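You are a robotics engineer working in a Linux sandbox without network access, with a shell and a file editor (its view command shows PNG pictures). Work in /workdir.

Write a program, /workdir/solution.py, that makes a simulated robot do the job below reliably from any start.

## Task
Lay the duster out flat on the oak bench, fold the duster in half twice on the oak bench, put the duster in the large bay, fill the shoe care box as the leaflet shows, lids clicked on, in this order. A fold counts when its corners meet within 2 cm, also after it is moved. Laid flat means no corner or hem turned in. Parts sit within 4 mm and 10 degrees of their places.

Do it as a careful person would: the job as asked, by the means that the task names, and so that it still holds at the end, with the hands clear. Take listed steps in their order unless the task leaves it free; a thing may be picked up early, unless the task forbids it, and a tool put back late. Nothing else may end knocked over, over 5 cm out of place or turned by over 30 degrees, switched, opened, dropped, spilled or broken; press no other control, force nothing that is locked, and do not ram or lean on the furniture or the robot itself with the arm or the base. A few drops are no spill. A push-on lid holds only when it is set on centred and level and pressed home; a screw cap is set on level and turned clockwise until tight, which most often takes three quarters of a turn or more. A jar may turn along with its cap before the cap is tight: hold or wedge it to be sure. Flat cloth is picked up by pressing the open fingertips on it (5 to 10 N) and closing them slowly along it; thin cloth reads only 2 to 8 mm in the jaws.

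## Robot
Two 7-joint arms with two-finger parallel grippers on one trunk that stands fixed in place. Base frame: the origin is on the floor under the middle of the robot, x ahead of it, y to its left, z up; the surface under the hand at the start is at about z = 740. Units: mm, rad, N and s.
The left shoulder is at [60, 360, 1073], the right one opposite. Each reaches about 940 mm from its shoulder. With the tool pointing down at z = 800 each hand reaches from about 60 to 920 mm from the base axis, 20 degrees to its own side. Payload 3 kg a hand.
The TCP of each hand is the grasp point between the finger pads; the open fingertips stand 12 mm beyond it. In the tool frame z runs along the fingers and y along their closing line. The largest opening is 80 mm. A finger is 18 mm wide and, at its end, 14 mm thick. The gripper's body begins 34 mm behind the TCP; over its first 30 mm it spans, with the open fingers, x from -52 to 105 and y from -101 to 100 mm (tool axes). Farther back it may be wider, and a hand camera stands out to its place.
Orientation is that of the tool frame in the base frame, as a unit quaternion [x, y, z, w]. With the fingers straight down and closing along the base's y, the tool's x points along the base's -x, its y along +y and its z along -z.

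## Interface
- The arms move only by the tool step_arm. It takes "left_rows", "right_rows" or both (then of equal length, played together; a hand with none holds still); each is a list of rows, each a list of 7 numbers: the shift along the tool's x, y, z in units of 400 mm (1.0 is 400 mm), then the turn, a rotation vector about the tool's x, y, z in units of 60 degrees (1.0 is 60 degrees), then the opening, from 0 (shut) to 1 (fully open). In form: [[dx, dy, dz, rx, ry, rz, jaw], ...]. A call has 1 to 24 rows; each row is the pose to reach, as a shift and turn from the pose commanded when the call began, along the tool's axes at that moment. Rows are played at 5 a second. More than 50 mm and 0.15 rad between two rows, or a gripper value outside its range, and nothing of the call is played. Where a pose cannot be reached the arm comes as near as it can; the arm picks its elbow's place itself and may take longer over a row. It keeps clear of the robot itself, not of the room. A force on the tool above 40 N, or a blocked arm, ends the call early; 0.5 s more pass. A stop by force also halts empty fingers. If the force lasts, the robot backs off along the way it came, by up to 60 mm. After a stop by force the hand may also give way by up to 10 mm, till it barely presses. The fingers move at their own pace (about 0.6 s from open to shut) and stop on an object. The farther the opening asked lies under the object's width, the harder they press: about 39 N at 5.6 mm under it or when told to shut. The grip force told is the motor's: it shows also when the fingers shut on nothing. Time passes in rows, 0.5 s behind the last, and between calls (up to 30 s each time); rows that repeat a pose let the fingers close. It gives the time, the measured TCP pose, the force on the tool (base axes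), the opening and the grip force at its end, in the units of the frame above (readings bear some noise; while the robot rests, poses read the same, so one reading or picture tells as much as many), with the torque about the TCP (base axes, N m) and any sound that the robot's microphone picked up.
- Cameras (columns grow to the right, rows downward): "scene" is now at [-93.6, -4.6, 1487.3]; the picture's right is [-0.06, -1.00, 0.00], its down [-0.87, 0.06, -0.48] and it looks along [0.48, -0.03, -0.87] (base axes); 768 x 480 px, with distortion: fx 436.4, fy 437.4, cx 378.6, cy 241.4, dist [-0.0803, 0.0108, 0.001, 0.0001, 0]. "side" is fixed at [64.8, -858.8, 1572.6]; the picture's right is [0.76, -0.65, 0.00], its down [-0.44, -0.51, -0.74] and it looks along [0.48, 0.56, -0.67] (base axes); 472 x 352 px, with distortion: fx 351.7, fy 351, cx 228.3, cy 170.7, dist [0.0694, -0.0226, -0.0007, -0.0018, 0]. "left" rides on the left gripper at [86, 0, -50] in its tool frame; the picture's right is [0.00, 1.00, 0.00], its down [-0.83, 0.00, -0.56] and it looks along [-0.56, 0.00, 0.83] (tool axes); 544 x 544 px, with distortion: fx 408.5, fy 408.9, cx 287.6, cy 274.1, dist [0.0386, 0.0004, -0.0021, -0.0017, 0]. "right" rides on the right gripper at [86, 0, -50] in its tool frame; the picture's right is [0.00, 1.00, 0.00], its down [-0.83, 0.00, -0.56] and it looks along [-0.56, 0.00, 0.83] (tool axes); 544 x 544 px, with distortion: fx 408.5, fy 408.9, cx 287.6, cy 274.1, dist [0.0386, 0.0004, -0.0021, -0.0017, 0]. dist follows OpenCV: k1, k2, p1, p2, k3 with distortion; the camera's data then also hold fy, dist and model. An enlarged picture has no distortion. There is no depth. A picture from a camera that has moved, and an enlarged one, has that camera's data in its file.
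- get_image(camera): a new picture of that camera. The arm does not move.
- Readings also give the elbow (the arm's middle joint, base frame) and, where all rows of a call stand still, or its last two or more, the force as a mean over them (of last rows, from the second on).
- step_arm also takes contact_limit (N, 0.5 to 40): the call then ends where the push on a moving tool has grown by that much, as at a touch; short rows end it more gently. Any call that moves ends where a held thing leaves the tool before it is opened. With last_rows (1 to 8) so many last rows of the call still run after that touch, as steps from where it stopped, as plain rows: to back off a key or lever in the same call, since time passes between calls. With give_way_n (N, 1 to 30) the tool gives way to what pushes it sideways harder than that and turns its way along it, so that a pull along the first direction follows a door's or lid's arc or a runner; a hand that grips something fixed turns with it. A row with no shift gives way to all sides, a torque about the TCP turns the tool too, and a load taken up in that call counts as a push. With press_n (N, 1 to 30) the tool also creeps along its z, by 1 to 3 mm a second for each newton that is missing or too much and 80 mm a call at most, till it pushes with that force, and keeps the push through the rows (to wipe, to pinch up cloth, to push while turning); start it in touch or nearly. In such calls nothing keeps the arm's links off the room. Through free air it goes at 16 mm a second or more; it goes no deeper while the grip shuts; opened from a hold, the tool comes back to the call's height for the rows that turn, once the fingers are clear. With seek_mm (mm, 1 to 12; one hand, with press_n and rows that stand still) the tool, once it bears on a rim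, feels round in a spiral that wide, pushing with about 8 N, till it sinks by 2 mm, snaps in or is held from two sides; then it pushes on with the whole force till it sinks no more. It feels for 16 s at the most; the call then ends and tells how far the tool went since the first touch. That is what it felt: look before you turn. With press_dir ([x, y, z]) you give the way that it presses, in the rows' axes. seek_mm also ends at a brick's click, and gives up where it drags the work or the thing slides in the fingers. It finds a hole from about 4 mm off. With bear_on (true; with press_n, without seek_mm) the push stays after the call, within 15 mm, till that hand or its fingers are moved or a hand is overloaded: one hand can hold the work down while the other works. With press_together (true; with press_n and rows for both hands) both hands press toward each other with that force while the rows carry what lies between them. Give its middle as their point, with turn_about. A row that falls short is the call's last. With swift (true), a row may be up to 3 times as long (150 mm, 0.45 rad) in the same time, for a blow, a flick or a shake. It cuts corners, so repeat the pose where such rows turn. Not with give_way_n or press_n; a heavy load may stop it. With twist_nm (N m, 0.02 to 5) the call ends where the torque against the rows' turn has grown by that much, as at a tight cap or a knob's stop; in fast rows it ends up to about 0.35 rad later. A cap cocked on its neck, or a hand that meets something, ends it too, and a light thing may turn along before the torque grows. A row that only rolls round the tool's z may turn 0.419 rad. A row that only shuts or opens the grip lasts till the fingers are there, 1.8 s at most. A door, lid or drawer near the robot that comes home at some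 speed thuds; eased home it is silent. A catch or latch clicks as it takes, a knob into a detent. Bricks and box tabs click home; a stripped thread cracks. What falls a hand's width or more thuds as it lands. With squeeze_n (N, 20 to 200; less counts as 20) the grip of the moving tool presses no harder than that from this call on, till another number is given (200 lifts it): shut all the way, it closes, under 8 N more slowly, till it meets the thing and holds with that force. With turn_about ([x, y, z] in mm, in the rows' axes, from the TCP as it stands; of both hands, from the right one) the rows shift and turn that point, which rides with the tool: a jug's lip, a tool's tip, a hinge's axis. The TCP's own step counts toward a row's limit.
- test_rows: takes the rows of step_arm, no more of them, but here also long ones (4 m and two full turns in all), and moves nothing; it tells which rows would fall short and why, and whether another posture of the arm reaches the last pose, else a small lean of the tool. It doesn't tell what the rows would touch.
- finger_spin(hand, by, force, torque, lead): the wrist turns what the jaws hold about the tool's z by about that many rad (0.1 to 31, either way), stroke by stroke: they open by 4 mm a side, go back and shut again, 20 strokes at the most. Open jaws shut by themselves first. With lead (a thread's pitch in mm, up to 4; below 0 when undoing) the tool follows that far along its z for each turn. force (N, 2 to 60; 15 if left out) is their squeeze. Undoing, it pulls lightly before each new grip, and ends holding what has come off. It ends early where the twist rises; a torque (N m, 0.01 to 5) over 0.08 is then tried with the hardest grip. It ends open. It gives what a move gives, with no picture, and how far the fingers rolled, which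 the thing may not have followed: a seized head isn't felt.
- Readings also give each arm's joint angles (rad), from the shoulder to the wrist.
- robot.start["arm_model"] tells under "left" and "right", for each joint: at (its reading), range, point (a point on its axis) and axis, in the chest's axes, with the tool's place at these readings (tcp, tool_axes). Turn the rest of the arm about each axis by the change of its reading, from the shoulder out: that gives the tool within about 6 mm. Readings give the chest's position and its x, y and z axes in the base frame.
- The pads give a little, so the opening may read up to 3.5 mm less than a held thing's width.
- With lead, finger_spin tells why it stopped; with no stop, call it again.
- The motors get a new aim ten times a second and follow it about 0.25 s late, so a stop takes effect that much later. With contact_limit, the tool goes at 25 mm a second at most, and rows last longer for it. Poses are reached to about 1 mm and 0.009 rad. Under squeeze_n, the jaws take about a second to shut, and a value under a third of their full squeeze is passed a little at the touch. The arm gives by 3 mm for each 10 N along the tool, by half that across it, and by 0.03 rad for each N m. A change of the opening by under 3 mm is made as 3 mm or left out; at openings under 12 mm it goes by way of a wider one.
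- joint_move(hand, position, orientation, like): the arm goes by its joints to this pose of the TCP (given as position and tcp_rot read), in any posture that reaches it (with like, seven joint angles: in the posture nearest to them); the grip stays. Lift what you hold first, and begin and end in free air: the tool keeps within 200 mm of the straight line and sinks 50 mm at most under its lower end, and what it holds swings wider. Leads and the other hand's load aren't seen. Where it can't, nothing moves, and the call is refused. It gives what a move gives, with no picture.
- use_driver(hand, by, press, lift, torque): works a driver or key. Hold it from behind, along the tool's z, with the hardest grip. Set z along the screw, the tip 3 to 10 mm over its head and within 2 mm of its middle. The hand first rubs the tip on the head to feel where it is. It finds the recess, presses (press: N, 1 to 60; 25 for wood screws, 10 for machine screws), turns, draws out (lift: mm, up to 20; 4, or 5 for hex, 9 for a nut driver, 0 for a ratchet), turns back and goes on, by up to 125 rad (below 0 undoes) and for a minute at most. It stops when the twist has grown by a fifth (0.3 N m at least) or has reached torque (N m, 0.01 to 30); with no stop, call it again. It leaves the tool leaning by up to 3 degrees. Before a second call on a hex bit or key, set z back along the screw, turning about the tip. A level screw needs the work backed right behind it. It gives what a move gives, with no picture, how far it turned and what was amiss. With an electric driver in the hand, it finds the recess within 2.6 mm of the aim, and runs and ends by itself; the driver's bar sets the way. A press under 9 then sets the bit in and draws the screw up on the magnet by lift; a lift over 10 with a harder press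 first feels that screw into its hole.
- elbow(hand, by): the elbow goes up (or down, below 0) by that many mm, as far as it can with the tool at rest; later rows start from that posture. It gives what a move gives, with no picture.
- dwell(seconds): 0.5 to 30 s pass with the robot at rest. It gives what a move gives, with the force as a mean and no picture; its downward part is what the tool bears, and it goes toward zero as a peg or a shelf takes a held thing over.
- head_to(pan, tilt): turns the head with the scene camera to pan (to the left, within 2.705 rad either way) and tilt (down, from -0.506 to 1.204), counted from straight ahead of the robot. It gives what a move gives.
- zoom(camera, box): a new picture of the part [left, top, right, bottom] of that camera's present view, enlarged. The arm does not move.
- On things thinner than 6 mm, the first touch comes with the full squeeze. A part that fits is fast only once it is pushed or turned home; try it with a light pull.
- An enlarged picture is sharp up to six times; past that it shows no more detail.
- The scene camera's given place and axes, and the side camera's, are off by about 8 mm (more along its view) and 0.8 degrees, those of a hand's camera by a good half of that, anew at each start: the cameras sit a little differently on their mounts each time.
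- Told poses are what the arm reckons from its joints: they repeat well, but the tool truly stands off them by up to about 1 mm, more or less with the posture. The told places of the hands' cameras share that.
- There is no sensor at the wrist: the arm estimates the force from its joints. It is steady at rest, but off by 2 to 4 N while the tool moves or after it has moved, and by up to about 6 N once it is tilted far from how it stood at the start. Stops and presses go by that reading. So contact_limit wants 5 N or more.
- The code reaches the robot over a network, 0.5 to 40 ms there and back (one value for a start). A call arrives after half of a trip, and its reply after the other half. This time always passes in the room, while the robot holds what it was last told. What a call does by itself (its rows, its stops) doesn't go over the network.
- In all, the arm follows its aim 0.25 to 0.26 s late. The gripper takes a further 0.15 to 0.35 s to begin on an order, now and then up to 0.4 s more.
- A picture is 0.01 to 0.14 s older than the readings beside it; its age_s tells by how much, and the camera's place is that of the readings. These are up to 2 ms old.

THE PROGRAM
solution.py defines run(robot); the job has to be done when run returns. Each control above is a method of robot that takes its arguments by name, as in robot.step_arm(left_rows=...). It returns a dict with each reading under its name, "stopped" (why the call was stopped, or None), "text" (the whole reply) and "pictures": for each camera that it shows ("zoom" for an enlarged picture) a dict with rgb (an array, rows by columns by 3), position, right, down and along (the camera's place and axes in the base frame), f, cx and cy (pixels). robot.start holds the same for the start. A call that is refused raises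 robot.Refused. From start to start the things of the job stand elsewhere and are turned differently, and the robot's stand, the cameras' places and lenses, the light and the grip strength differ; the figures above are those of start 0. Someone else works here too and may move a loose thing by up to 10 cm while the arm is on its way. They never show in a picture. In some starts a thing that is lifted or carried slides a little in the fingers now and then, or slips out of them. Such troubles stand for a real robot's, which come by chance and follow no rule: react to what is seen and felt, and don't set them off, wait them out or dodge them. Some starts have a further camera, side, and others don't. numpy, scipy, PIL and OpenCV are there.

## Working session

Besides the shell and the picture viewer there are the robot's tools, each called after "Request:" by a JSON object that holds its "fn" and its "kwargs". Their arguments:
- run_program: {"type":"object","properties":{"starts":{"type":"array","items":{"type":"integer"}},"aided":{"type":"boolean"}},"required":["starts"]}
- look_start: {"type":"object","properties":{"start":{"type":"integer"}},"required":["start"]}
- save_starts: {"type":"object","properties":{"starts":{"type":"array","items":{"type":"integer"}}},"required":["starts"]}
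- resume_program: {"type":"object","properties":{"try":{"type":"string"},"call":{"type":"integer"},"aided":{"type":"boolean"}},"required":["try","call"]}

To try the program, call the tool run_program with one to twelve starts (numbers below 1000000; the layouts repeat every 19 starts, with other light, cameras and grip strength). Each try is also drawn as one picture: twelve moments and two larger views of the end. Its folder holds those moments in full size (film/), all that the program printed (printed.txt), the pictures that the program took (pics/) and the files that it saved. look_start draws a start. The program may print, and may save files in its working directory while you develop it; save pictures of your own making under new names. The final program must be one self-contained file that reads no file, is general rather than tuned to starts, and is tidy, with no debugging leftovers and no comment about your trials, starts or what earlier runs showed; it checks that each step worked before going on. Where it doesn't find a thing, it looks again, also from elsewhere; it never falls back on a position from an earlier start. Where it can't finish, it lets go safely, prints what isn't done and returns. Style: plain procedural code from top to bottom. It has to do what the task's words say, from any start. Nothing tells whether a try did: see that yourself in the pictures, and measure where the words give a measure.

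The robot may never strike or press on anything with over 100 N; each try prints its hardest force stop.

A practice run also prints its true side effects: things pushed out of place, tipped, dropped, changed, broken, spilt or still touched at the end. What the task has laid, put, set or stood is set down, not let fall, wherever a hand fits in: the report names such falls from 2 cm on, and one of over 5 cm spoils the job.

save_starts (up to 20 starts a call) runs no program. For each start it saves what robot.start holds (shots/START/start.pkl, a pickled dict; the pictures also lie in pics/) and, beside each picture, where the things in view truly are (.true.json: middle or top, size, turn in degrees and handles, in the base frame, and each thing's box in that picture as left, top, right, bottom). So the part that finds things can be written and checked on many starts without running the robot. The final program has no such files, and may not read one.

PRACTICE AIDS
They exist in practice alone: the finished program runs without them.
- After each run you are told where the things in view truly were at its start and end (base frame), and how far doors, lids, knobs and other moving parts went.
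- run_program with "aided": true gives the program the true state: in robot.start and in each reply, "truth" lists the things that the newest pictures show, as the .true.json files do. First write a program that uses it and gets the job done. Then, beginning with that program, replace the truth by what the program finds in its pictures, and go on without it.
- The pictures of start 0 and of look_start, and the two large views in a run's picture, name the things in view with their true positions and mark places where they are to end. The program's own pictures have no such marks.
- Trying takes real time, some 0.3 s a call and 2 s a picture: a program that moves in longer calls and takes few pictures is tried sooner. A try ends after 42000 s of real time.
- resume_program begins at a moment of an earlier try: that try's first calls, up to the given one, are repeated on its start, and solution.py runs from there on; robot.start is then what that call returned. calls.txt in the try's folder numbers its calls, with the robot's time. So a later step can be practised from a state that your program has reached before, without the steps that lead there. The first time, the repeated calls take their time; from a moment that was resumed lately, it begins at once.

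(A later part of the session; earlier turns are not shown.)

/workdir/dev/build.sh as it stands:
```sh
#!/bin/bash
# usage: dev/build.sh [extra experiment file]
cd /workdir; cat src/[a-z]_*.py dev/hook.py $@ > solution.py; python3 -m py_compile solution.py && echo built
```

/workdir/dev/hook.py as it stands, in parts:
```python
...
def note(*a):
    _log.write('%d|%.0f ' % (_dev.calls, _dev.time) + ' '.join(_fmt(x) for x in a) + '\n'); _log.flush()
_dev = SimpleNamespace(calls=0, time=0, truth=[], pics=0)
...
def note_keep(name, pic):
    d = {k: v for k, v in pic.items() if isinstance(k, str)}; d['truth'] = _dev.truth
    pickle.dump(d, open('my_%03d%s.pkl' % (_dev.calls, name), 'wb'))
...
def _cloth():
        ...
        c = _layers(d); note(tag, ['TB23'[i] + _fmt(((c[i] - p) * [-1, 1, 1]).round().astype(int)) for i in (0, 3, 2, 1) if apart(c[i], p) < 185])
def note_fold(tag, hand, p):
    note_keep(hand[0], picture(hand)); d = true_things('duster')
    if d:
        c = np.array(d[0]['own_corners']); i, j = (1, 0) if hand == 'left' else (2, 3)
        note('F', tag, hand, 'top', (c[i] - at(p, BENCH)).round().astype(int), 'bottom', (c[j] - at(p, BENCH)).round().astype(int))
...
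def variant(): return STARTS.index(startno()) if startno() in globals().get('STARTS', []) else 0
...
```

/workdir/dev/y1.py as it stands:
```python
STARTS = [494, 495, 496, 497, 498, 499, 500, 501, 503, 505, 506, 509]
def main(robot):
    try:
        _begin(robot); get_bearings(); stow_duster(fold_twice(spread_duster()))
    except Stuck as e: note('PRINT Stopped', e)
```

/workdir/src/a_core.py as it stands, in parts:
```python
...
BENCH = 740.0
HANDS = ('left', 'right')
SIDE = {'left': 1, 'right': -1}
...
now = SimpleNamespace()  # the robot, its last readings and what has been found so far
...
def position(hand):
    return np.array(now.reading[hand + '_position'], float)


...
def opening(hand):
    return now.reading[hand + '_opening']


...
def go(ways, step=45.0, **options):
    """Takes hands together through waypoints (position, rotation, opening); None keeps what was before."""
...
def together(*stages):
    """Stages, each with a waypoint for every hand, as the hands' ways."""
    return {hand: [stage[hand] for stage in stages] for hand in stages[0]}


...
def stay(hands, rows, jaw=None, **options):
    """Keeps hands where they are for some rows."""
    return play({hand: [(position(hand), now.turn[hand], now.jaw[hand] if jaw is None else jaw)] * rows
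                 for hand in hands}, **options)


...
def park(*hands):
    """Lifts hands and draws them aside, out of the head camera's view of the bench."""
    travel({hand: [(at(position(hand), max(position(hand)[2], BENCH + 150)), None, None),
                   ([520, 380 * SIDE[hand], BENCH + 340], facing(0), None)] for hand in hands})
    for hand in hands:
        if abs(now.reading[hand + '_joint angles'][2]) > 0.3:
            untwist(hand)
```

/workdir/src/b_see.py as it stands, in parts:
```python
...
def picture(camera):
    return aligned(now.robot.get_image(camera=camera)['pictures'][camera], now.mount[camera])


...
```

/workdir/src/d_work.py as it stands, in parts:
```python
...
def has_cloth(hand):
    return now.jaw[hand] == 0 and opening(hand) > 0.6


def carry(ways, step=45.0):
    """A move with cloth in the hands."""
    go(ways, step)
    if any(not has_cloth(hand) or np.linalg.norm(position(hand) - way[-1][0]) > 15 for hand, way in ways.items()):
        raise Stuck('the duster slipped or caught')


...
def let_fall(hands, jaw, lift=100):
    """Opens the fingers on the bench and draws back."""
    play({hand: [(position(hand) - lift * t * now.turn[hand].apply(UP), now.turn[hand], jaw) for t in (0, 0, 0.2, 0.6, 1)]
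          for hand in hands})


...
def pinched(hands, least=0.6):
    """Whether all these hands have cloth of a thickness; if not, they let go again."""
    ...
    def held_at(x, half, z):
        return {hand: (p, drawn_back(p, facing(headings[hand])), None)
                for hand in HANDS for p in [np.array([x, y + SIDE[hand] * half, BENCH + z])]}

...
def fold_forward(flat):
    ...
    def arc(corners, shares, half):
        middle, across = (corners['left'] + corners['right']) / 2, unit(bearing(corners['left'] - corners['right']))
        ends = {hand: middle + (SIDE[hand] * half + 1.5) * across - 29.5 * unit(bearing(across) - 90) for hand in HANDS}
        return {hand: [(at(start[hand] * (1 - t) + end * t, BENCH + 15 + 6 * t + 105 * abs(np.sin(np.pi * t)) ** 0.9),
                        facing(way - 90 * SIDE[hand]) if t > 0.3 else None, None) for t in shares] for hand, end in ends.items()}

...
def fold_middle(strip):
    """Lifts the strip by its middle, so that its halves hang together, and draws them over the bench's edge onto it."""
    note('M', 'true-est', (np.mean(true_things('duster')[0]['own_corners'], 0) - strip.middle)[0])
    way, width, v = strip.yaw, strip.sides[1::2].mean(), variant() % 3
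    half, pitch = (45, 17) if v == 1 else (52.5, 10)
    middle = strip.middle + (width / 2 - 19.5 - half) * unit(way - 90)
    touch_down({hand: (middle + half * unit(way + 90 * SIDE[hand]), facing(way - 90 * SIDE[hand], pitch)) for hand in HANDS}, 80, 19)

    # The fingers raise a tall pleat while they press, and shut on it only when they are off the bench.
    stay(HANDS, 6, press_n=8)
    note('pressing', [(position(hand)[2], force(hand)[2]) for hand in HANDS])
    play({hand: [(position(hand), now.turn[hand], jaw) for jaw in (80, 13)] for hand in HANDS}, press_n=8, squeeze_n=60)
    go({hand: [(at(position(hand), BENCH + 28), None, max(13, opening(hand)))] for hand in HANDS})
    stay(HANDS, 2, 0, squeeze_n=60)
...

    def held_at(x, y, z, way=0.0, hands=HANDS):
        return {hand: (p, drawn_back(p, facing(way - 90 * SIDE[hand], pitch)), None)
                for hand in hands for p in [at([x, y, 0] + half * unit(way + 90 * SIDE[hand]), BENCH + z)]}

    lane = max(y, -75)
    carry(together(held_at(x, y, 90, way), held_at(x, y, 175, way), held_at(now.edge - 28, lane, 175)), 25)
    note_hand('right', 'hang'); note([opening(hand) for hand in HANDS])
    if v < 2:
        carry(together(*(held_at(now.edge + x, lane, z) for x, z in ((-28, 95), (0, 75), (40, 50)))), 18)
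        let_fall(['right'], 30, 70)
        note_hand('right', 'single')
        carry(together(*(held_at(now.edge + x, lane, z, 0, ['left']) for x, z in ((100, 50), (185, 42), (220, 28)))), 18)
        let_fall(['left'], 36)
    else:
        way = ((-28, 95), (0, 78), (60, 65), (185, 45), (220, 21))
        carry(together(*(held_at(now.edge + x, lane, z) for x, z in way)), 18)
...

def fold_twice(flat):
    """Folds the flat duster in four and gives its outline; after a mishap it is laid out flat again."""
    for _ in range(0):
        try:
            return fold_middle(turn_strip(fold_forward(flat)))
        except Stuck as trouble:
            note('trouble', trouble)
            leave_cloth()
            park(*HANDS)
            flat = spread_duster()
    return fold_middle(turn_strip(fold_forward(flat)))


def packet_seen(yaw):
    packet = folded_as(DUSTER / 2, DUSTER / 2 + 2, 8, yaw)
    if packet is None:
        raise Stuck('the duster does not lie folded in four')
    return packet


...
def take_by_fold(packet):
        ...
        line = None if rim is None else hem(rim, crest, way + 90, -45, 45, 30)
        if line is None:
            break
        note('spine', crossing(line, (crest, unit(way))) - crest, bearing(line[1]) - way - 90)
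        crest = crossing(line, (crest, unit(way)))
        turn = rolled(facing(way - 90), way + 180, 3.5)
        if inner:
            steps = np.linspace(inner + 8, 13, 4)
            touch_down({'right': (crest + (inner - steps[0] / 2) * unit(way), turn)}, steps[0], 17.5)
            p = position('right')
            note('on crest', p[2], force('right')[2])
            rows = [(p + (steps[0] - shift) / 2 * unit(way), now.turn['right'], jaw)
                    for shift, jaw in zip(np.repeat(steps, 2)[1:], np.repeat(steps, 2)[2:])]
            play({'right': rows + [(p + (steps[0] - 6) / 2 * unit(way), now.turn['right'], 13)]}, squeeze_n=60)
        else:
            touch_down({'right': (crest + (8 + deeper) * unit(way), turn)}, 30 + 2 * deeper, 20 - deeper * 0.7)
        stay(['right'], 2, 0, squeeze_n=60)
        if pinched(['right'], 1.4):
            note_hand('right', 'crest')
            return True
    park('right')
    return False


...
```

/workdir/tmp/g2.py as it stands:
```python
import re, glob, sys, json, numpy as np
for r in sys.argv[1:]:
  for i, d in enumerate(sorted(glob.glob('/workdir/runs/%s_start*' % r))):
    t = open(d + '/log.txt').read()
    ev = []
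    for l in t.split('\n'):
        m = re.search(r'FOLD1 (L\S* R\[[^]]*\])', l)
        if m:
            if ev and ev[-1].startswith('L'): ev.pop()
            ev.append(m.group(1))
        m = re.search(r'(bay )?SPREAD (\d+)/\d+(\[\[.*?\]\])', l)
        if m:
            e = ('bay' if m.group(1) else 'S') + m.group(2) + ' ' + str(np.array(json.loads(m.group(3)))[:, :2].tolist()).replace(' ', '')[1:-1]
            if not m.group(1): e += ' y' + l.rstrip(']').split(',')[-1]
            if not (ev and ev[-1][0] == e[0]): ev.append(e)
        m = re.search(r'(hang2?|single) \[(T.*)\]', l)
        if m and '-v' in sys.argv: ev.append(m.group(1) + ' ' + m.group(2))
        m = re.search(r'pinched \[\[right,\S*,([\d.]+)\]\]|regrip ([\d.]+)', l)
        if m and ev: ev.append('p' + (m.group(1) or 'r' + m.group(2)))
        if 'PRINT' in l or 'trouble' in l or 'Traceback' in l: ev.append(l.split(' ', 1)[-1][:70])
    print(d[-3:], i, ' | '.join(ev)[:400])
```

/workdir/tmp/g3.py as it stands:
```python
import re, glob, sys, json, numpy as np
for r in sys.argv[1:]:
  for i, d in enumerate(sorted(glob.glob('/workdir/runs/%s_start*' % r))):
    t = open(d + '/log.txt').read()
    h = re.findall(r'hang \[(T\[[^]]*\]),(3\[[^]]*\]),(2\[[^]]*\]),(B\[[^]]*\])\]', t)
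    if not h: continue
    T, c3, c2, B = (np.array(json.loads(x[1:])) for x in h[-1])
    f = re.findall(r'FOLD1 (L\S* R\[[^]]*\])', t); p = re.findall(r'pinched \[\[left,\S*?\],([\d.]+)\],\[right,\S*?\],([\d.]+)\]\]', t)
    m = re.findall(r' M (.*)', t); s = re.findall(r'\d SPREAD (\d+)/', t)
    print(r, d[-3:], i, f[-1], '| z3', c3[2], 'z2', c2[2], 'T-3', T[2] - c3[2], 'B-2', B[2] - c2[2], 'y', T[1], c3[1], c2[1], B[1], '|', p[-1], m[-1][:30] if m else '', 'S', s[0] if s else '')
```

```bash
cd /workdir; python3 tmp/g3.py 063 064 065 066 067 068 069 | cut -c1-150 | sed 's/true-est//'
```

```text
063 380 0 L[4,8,12] R[0,-4,1] | z3 42 z2 50 T-3 1 B-2 6 y -9 -21 -13 -20 | ('4.0', '4.3') 7 0  -0.45 S 11
063 382 2 L[-1,6,12] R[-2,2,1] | z3 32 z2 46 T-3 17 B-2 6 y -10 -9 -19 -22 | ('4.2', '4.6') 7 6  2.1 S 20
063 383 3 L[6,6,13] R[0,-3,1] | z3 41 z2 40 T-3 0 B-2 7 y -14 -22 -14 -21 | ('4.0', '6.3') 11 6  2.4 S 12
063 384 4 L[1,9,12] R[-2,0,2] | z3 38 z2 39 T-3 2 B-2 7 y -7 -19 -14 -19 | ('4.0', '4.8') 7 0  0.70 S 12
063 385 5 L[5,4,11] R[3,-10,0] | z3 49 z2 31 T-3 -1 B-2 20 y -9 -17 6 -22 | ('3.7', '4.8') 11 0  1.4 S 34
063 386 6 L[3,7,12] R[-2,-4,3] | z3 41 z2 41 T-3 3 B-2 8 y -9 -18 -6 -19 | ('4.1', '4.9') 7 6  -1.3 S 13
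063 387 7 L[-7,1,13] R[-9,-1,0] | z3 43 z2 48 T-3 13 B-2 14 y -13 -19 -13 -26 | ('4.4', '3.9') 11 6  1.0 S 22
063 389 8 L[-8,-1,15] R[-9,-1,0] | z3 47 z2 47 T-3 13 B-2 5 y -16 -22 -14 -22 | ('4.0', '6.9') 7 0  3.7 S 24
063 391 9 L[3,7,12] R[0,-3,0] | z3 44 z2 45 T-3 0 B-2 9 y -14 -24 -16 -25 | ('4.0', '5.0') 11 0  1.4 S 12
063 392 10 L[1,6,12] R[-1,1,2] | z3 34 z2 37 T-3 12 B-2 14 y -11 -11 -6 -14 | ('4.0', '3.8') 7 6  2.1 S 20
063 395 11 L[4,5,12] R[5,-15,0] | z3 46 z2 36 T-3 0 B-2 7 y -9 -17 0 -19 | ('3.2', '4.6') 11 6  0.81 S 21
064 399 0 L[5,8,13] R[-1,-5,0] | z3 45 z2 44 T-3 1 B-2 10 y -12 -22 -11 -25 | ('5.0', '4.8') 11 0  2.4 S 13
064 400 1 L[0,3,10] R[-1,-4,4] | z3 35 z2 37 T-3 7 B-2 8 y -9 -12 7 -12 | ('4.7', '4.7') 7 0  9.5 S 25
064 402 3 L[-4,1,13] R[-6,-1,1] | z3 36 z2 41 T-3 14 B-2 7 y -2 0 -4 -14 | ('5.2', '4.6') 7 6  3.1 S 18
064 404 5 L[-6,3,13] R[-9,-1,0] | z3 40 z2 44 T-3 17 B-2 15 y -12 -17 -12 -25 | ('4.7', '3.7') 7 0  2.4 S 30
064 405 6 L[2,6,12] R[-1,-4,0] | z3 44 z2 48 T-3 3 B-2 8 y -9 -20 -8 -19 | ('3.6', '4.2') 11 6  0.60 S 16
064 406 7 L[-4,6,12] R[0,-3,1] | z3 37 z2 53 T-3 14 B-2 2 y -12 -17 -22 -26 | ('3.8', '8.8') 7 6  0.93 S 17
064 408 8 L[1,7,13] R[-4,-4,0] | z3 37 z2 43 T-3 13 B-2 7 y -10 -17 -7 -20 | ('3.6', '4.6') 11 0  1.7 S 17
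064 410 9 L[1,7,12] R[-2,-2,1] | z3 40 z2 45 T-3 2 B-2 8 y -8 -18 -13 -22 | ('4.1', '4.8') 7 0  0.47 S 9
064 411 10 L[3,7,12] R[2,-5,0] | z3 41 z2 36 T-3 4 B-2 19 y -18 -29 -18 -35 | ('3.1', '3.7') 11 6  0.77 S 21
064 414 11 L[0,12,17] R[-3,0,1] | z3 38 z2 45 T-3 9 B-2 1 y -2 -20 -21 -22 | ('4.1', '4.8') 7 6  2.3 S 13
065 418 0 L[-4,11,16] R[6,2,5] | z3 43 z2 49 T-3 8 B-2 19 y 15 -9 -13 -22 | ('4.0', '4.0')  0.18 S 31
065 419 1 L[5,14,13] R[4,-4,0] | z3 42 z2 37 T-3 7 B-2 15 y 6 -9 -7 -21 | ('4.8', '4.8')  1.2 S 32
065 420 2 L[2,13,12] R[0,2,2] | z3 37 z2 36 T-3 8 B-2 13 y -12 -23 -17 -25 | ('3.8', '3.8')  1.9 S 14
065 421 3 L[6,16,12] R[4,-2,0] | z3 43 z2 38 T-3 5 B-2 14 y 4 -12 -7 -17 | ('4.5', '4.8')  1.4 S 14
065 422 4 L[4,14,13] R[0,3,3] | z3 43 z2 47 T-3 2 B-2 10 y 9 -9 -7 -14 | ('5.0', '5.0')  2.2 S 21
065 423 5 L[4,11,13] R[1,-1,1] | z3 43 z2 39 T-3 4 B-2 14 y -10 -22 -11 -23 | ('4.0', '5.0')  2.4 S 14
065 424 6 L[4,13,13] R[-2,5,3] | z3 45 z2 45 T-3 4 B-2 10 y 6 -12 -10 -10 | ('3.6', '5.0')  0.64 S 20
065 425 7 L[3,17,12] R[1,1,2] | z3 43 z2 47 T-3 4 B-2 8 y 5 -18 -5 -11 | ('4.3', '4.4')  2.4 S 18
065 427 8 L[-4,-5,-14] R[4,-8,-14] | z3 58 z2 54 T-3 -15 B-2 -10 y -7 -14 -5 -17 | ('4.3', '5.8')  1.9 S 24
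065 430 10 L[1,8,11] R[-3,2,1] | z3 32 z2 39 T-3 14 B-2 16 y -4 -9 3 -13 | ('3.9', '4.8')  1.2 S 21
066 437 0 L[2,10,12] R[-6,7,4] | z3 27 z2 29 T-3 15 B-2 21 y -1 -7 -2 -15 | ('3.4', '3.4')  0.50 S 23
066 438 1 L[1,7,12] R[-4,-1,1] | z3 33 z2 33 T-3 11 B-2 10 y -6 -10 -3 -14 | ('3.4', '3.6')  1.1 S 16
066 439 2 L[3,6,16] R[-3,-1,1] | z3 34 z2 49 T-3 9 B-2 0 y -7 -14 -14 -19 | ('3.6', '4.8')  2.2 S 13
066 441 4 L[9,-4,-16] R[8,-2,-13] | z3 55 z2 49 T-3 -2 B-2 -18 y -5 -6 -6 -5 | ('4.2', '4.6')  3.8 S 30
066 442 5 L[-9,2,14] R[-10,4,1] | z3 42 z2 47 T-3 17 B-2 12 y -16 -24 -21 -33 | ('4.0', '4.0')  3.4 S 30
066 443 6 L[3,7,12] R[-2,-1,1] | z3 45 z2 45 T-3 1 B-2 10 y -14 -23 -14 -21 | ('4.1', '4.8')  1.9 S 10
066 444 7 L[-2,6,9] R[-6,6,4] | z3 38 z2 44 T-3 10 B-2 7 y -13 -15 -17 -20 | ('3.8', '5.2')  0.88 S 15
066 446 8 L[-2,8,10] R[-8,11,5] | z3 36 z2 44 T-3 14 B-2 18 y -1 -15 -19 -27 | ('4.3', '4.9')  2.5 S 22
066 449 10 L[1,7,12] R[-6,3,3] | z3 47 z2 53 T-3 4 B-2 4 y 8 -6 -14 -20 | ('3.7', '4.1')  0.25 S 18
066 452 11 L[3,9,13] R[-3,6,4] | z3 43 z2 41 T-3 7 B-2 8 y -14 -25 -18 -22 | ('4.2', '4.9')  2.4 S 12
067 456 0 L[-3,7,12] R[-1,-2,1] | z3 42 z2 42 T-3 17 B-2 13 y -14 -22 -12 -23 | ('3.9', '4.7')  0.60 S 23
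067 457 1 L[6,9,12] R[5,-10,0] | z3 37 z2 36 T-3 7 B-2 9 y -16 -19 -6 -19 | ('4.0', '3.8')  0.07 S 19
067 458 2 L[2,10,12] R[-2,0,1] | z3 36 z2 41 T-3 4 B-2 3 y -6 -19 -11 -17 | ('4.4', '4.6')  3.7 S 14
067 459 3 L[3,5,13] R[-8,14,3] | z3 41 z2 42 T-3 12 B-2 4 y -19 -24 -17 -22 | ('4.4', '4.6')  -0.84 S 23
067 460 4 L[3,8,12] R[-3,0,2] | z3 43 z2 41 T-3 3 B-2 9 y -11 -21 -14 -22 | ('3.8', '4.8')  1.6 S 13
067 461 5 L[-8,0,14] R[-11,2,0] | z3 54 z2 51 T-3 15 B-2 3 y -24 -26 -10 -18 | ('4.3', '4.2')  7.2 S 30
067 462 6 L[-1,7,12] R[-3,4,5] | z3 39 z2 39 T-3 7 B-2 12 y -12 -22 -14 -24 | ('4.9', '4.6')  1.0 S 17
067 463 7 L[1,6,12] R[0,-5,0] | z3 41 z2 40 T-3 6 B-2 16 y -14 -19 -6 -25 | ('4.0', '4.0')  5.0 S 21
067 465 8 L[3,13,15] R[0,2,2] | z3 46 z2 44 T-3 2 B-2 9 y -12 -26 -16 -21 | ('4.0', '4.8')  2.3 S 14
067 468 10 L[7,13,13] R[1,1,2] | z3 41 z2 40 T-3 3 B-2 19 y -11 -19 -16 -29 | ('4.1', '4.8')  0.51 S 14
067 471 11 L[-1,4,13] R[-3,-3,1] | z3 30 z2 30 T-3 14 B-2 13 y -10 -8 -1 -17 | ('4.2', '4.4')  1.4 S 21
068 475 0 L[-1,8,11] R[-3,1,1] | z3 36 z2 50 T-3 18 B-2 6 y -13 -15 -15 -25 | ('3.7', '4.1')  1.2 S 20
068 476 1 L[-5,3,13] R[-5,-2,1] | z3 38 z2 41 T-3 16 B-2 6 y -17 -20 -15 -22 | ('4.6', '4.6')  1.2 S 26
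068 477 2 L[0,11,12] R[-1,11,5] | z3 47 z2 43 T-3 11 B-2 4 y -2 -19 -15 -6 | ('3.8', '4.9')  2.4 S 25
068 478 3 L[3,27,13] R[10,6,5] | z3 45 z2 32 T-3 5 B-2 14 y 17 -11 8 13 | ('4.6', '4.5')  5.0 S 29
068 479 4 L[3,11,14] R[2,-3,0] | z3 47 z2 22 T-3 2 B-2 27 y -4 -18 -2 -16 | ('3.7', '4.4')  1.6 S 34
068 480 5 L[4,13,13] R[1,-1,1] | z3 44 z2 41 T-3 6 B-2 13 y -11 -21 -10 -21 | ('3.9', '4.8')  1.1 S 14
068 482 7 L[-2,6,11] R[-2,-2,1] | z3 38 z2 50 T-3 13 B-2 5 y -13 -20 -11 -19 | ('4.2', '4.6')  2.3 S 15
068 484 8 L[5,12,12] R[0,0,5] | z3 41 z2 42 T-3 2 B-2 10 y -9 -21 -18 -28 | ('4.3', '4.1')  2.6 S 12
068 486 9 L[2,10,12] R[-1,-2,1] | z3 33 z2 52 T-3 15 B-2 4 y -9 -8 -17 -21 | ('4.2', '4.1')  2.1 S 21
068 487 10 L[3,12,12] R[2,1,2] | z3 46 z2 48 T-3 -2 B-2 13 y -9 -22 -18 -25 | ('4.1', '5.1')  2.8 S 7
068 490 11 L[-1,6,13] R[-4,0,1] | z3 36 z2 40 T-3 16 B-2 7 y -11 -17 -8 -17 | ('3.9', '4.1')  1.7 S 15
069 494 0 L[4,9,13] R[0,-2,1] | z3 46 z2 44 T-3 0 B-2 10 y -5 -19 -2 -12 | ('3.3', '4.8')  7.8 S 12
069 495 1 L[4,11,13] R[0,2,2] | z3 42 z2 40 T-3 4 B-2 11 y 17 -8 -9 -17 | ('3.0', '5.3')  0.55 S 42
069 496 2 L[5,13,13] R[1,3,4] | z3 45 z2 30 T-3 -3 B-2 15 y -7 -23 -6 -16 | ('3.8', '4.1')  1.9 S 38
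069 497 3 L[0,9,12] R[-4,-2,1] | z3 30 z2 33 T-3 14 B-2 14 y -14 -14 -10 -25 | ('4.2', '3.6')  1.4 S 19
069 498 4 L[0,9,12] R[-2,1,1] | z3 32 z2 47 T-3 18 B-2 7 y -6 -8 -20 -22 | ('3.7', '4.6')  0.09 S 16
069 499 5 L[4,10,12] R[-2,-1,1] | z3 44 z2 42 T-3 1 B-2 8 y -16 -27 -18 -26 | ('4.3', '5.0')  1.9 S 7
069 500 6 L[0,7,12] R[1,-3,0] | z3 38 z2 39 T-3 4 B-2 9 y -8 -20 -13 -21 | ('3.8', '4.3')  0.32 S 9
069 503 8 L[6,10,13] R[-1,-3,0] | z3 43 z2 42 T-3 0 B-2 8 y -12 -22 -16 -24 | ('4.0', '5.0')  1.2 S 7
069 505 9 L[1,6,11] R[-4,1,1] | z3 33 z2 41 T-3 16 B-2 11 y -11 -13 -4 -17 | ('4.2', '4.6')  2.3 S 22
069 506 10 L[4,10,12] R[3,-2,0] | z3 50 z2 47 T-3 -4 B-2 30 y -14 -29 -23 -43 | ('3.2', '5.8')  1.8 S 21
069 509 11 L[3,13,14] R[1,-1,1] | z3 42 z2 40 T-3 5 B-2 3 y -9 -24 -17 -20 | ('4.0', '5.0')  2.3 S 41
```

```bash
cd /workdir; python3 - <<'E'
s = open('src/d_work.py').read()
s = s.replace("""    way, width, v = strip.yaw, strip.sides[1::2].mean(), variant() % 3
    half, pitch = (45, 17) if v == 1 else (52.5, 10)
""", """    way, width, v = strip.yaw, strip.sides[1::2].mean(), variant() % 2
    half, pitch = 52.5, 10
""")
a = s.index("    if v < 2:")
b = s.index("def fold_twice")
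s = s[:a] + '''    way = ((-28, 95), (0, 78), (60, 65), (140, 45), (170, 21))
    carry(together(*(held_at(now.edge + x, lane, z) for x, z in way)), 18)
    note_spread('right', 'landed')
    stay(HANDS, 2, 15)
    go({hand: [(position(hand) + [0, half + 4, 0], None, None)] for hand in HANDS}, step=14)
    stay(['right'], 2, 0, squeeze_n=60)
    note('regrip', opening('right'))
    go({'left': [(position('left') + [0, 60, 80], None, 80)]})
    park('left')
    note_spread('right', 'regripped')
    if has_cloth('right'):
        if v:
            way = ((178, 50), (205, 80), (235, 72), (265, 48), (290, 24))
        else:
            carry(together(*(held_at(now.edge + x, lane + half + 4, z, 0, ['right']) for x, z in ((160, 70), (110, 140), (70, 170), (-28, 170)))), 25)
            way = ((-28, 95), (0, 75), (40, 55), (100, 50), (185, 42), (220, 24))
        carry(together(*(held_at(now.edge + x, lane + half + 4, z, 0, ['right']) for x, z in way)), 18)
        note_spread('right', 'landed2')
    let_fall(['right'], 30)
    park('right')
    now.duster = np.array([now.edge + way[-1][0] - 50, lane, BENCH])
    return packet_seen(180)


''' + s[b:]
s = s.replace("(SIDE[hand] * half + 1.5) * across - 29.5 * unit", "(SIDE[hand] * half + 0) * across - 26.5 * unit")
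s = s.replace("steps[0], 17.5)", "steps[0], 18.5)")
s = s.replace("pinched(['right'], 1.4)", "pinched(['right'], 0.6)")
open('src/d_work.py', 'w').write(s)
s = open('dev/hook.py').read()
s = s.replace("def note_fold(", "def note_spread(hand, tag):\n    note_keep(hand[0], picture(hand)); _dev.yaw = 180; note('@' + tag, _cloth())\ndef note_fold(")
open('dev/hook.py', 'w').write(s)
s = open('tmp/g2.py').read()
s = s.replace("e = ('bay' if m.group(1) else 'S')", "tag = re.search(r'@(\\w+)', l)\n            e = ('bay' if m.group(1) else tag.group(1)[:3].upper() + ':' if tag else 'S')").replace("if not m.group(1): e +=", "if not m.group(1) and not tag: e +=").replace("ev[-1][0] == e[0]", "ev[-1][0] == e[0] and not tag").replace("ev[-1].startswith('L')", "ev[-1].startswith('L[')")
open('tmp/g2.py', 'w').write(s)
E
sed -i '1s/.*/STARTS = [513, 514, 515, 516, 517, 518, 519, 520, 522, 524, 525, 528]/' dev/y1.py
dev/build.sh dev/y1.py; N=8 P=0.0 timeout 300 python3 dev/stub.py 049_start133 513 514 2>&1 | tail -4 | cut -c1-200
```

```text
built
118|153 place 118 score 0.36 moved [-0.50,0.06,0.00,-0.12] true-est [0.07,1.4]
119|156 drawn 2.5 [0.00,-66.0,21.0]
126|161 END real 14.4
```

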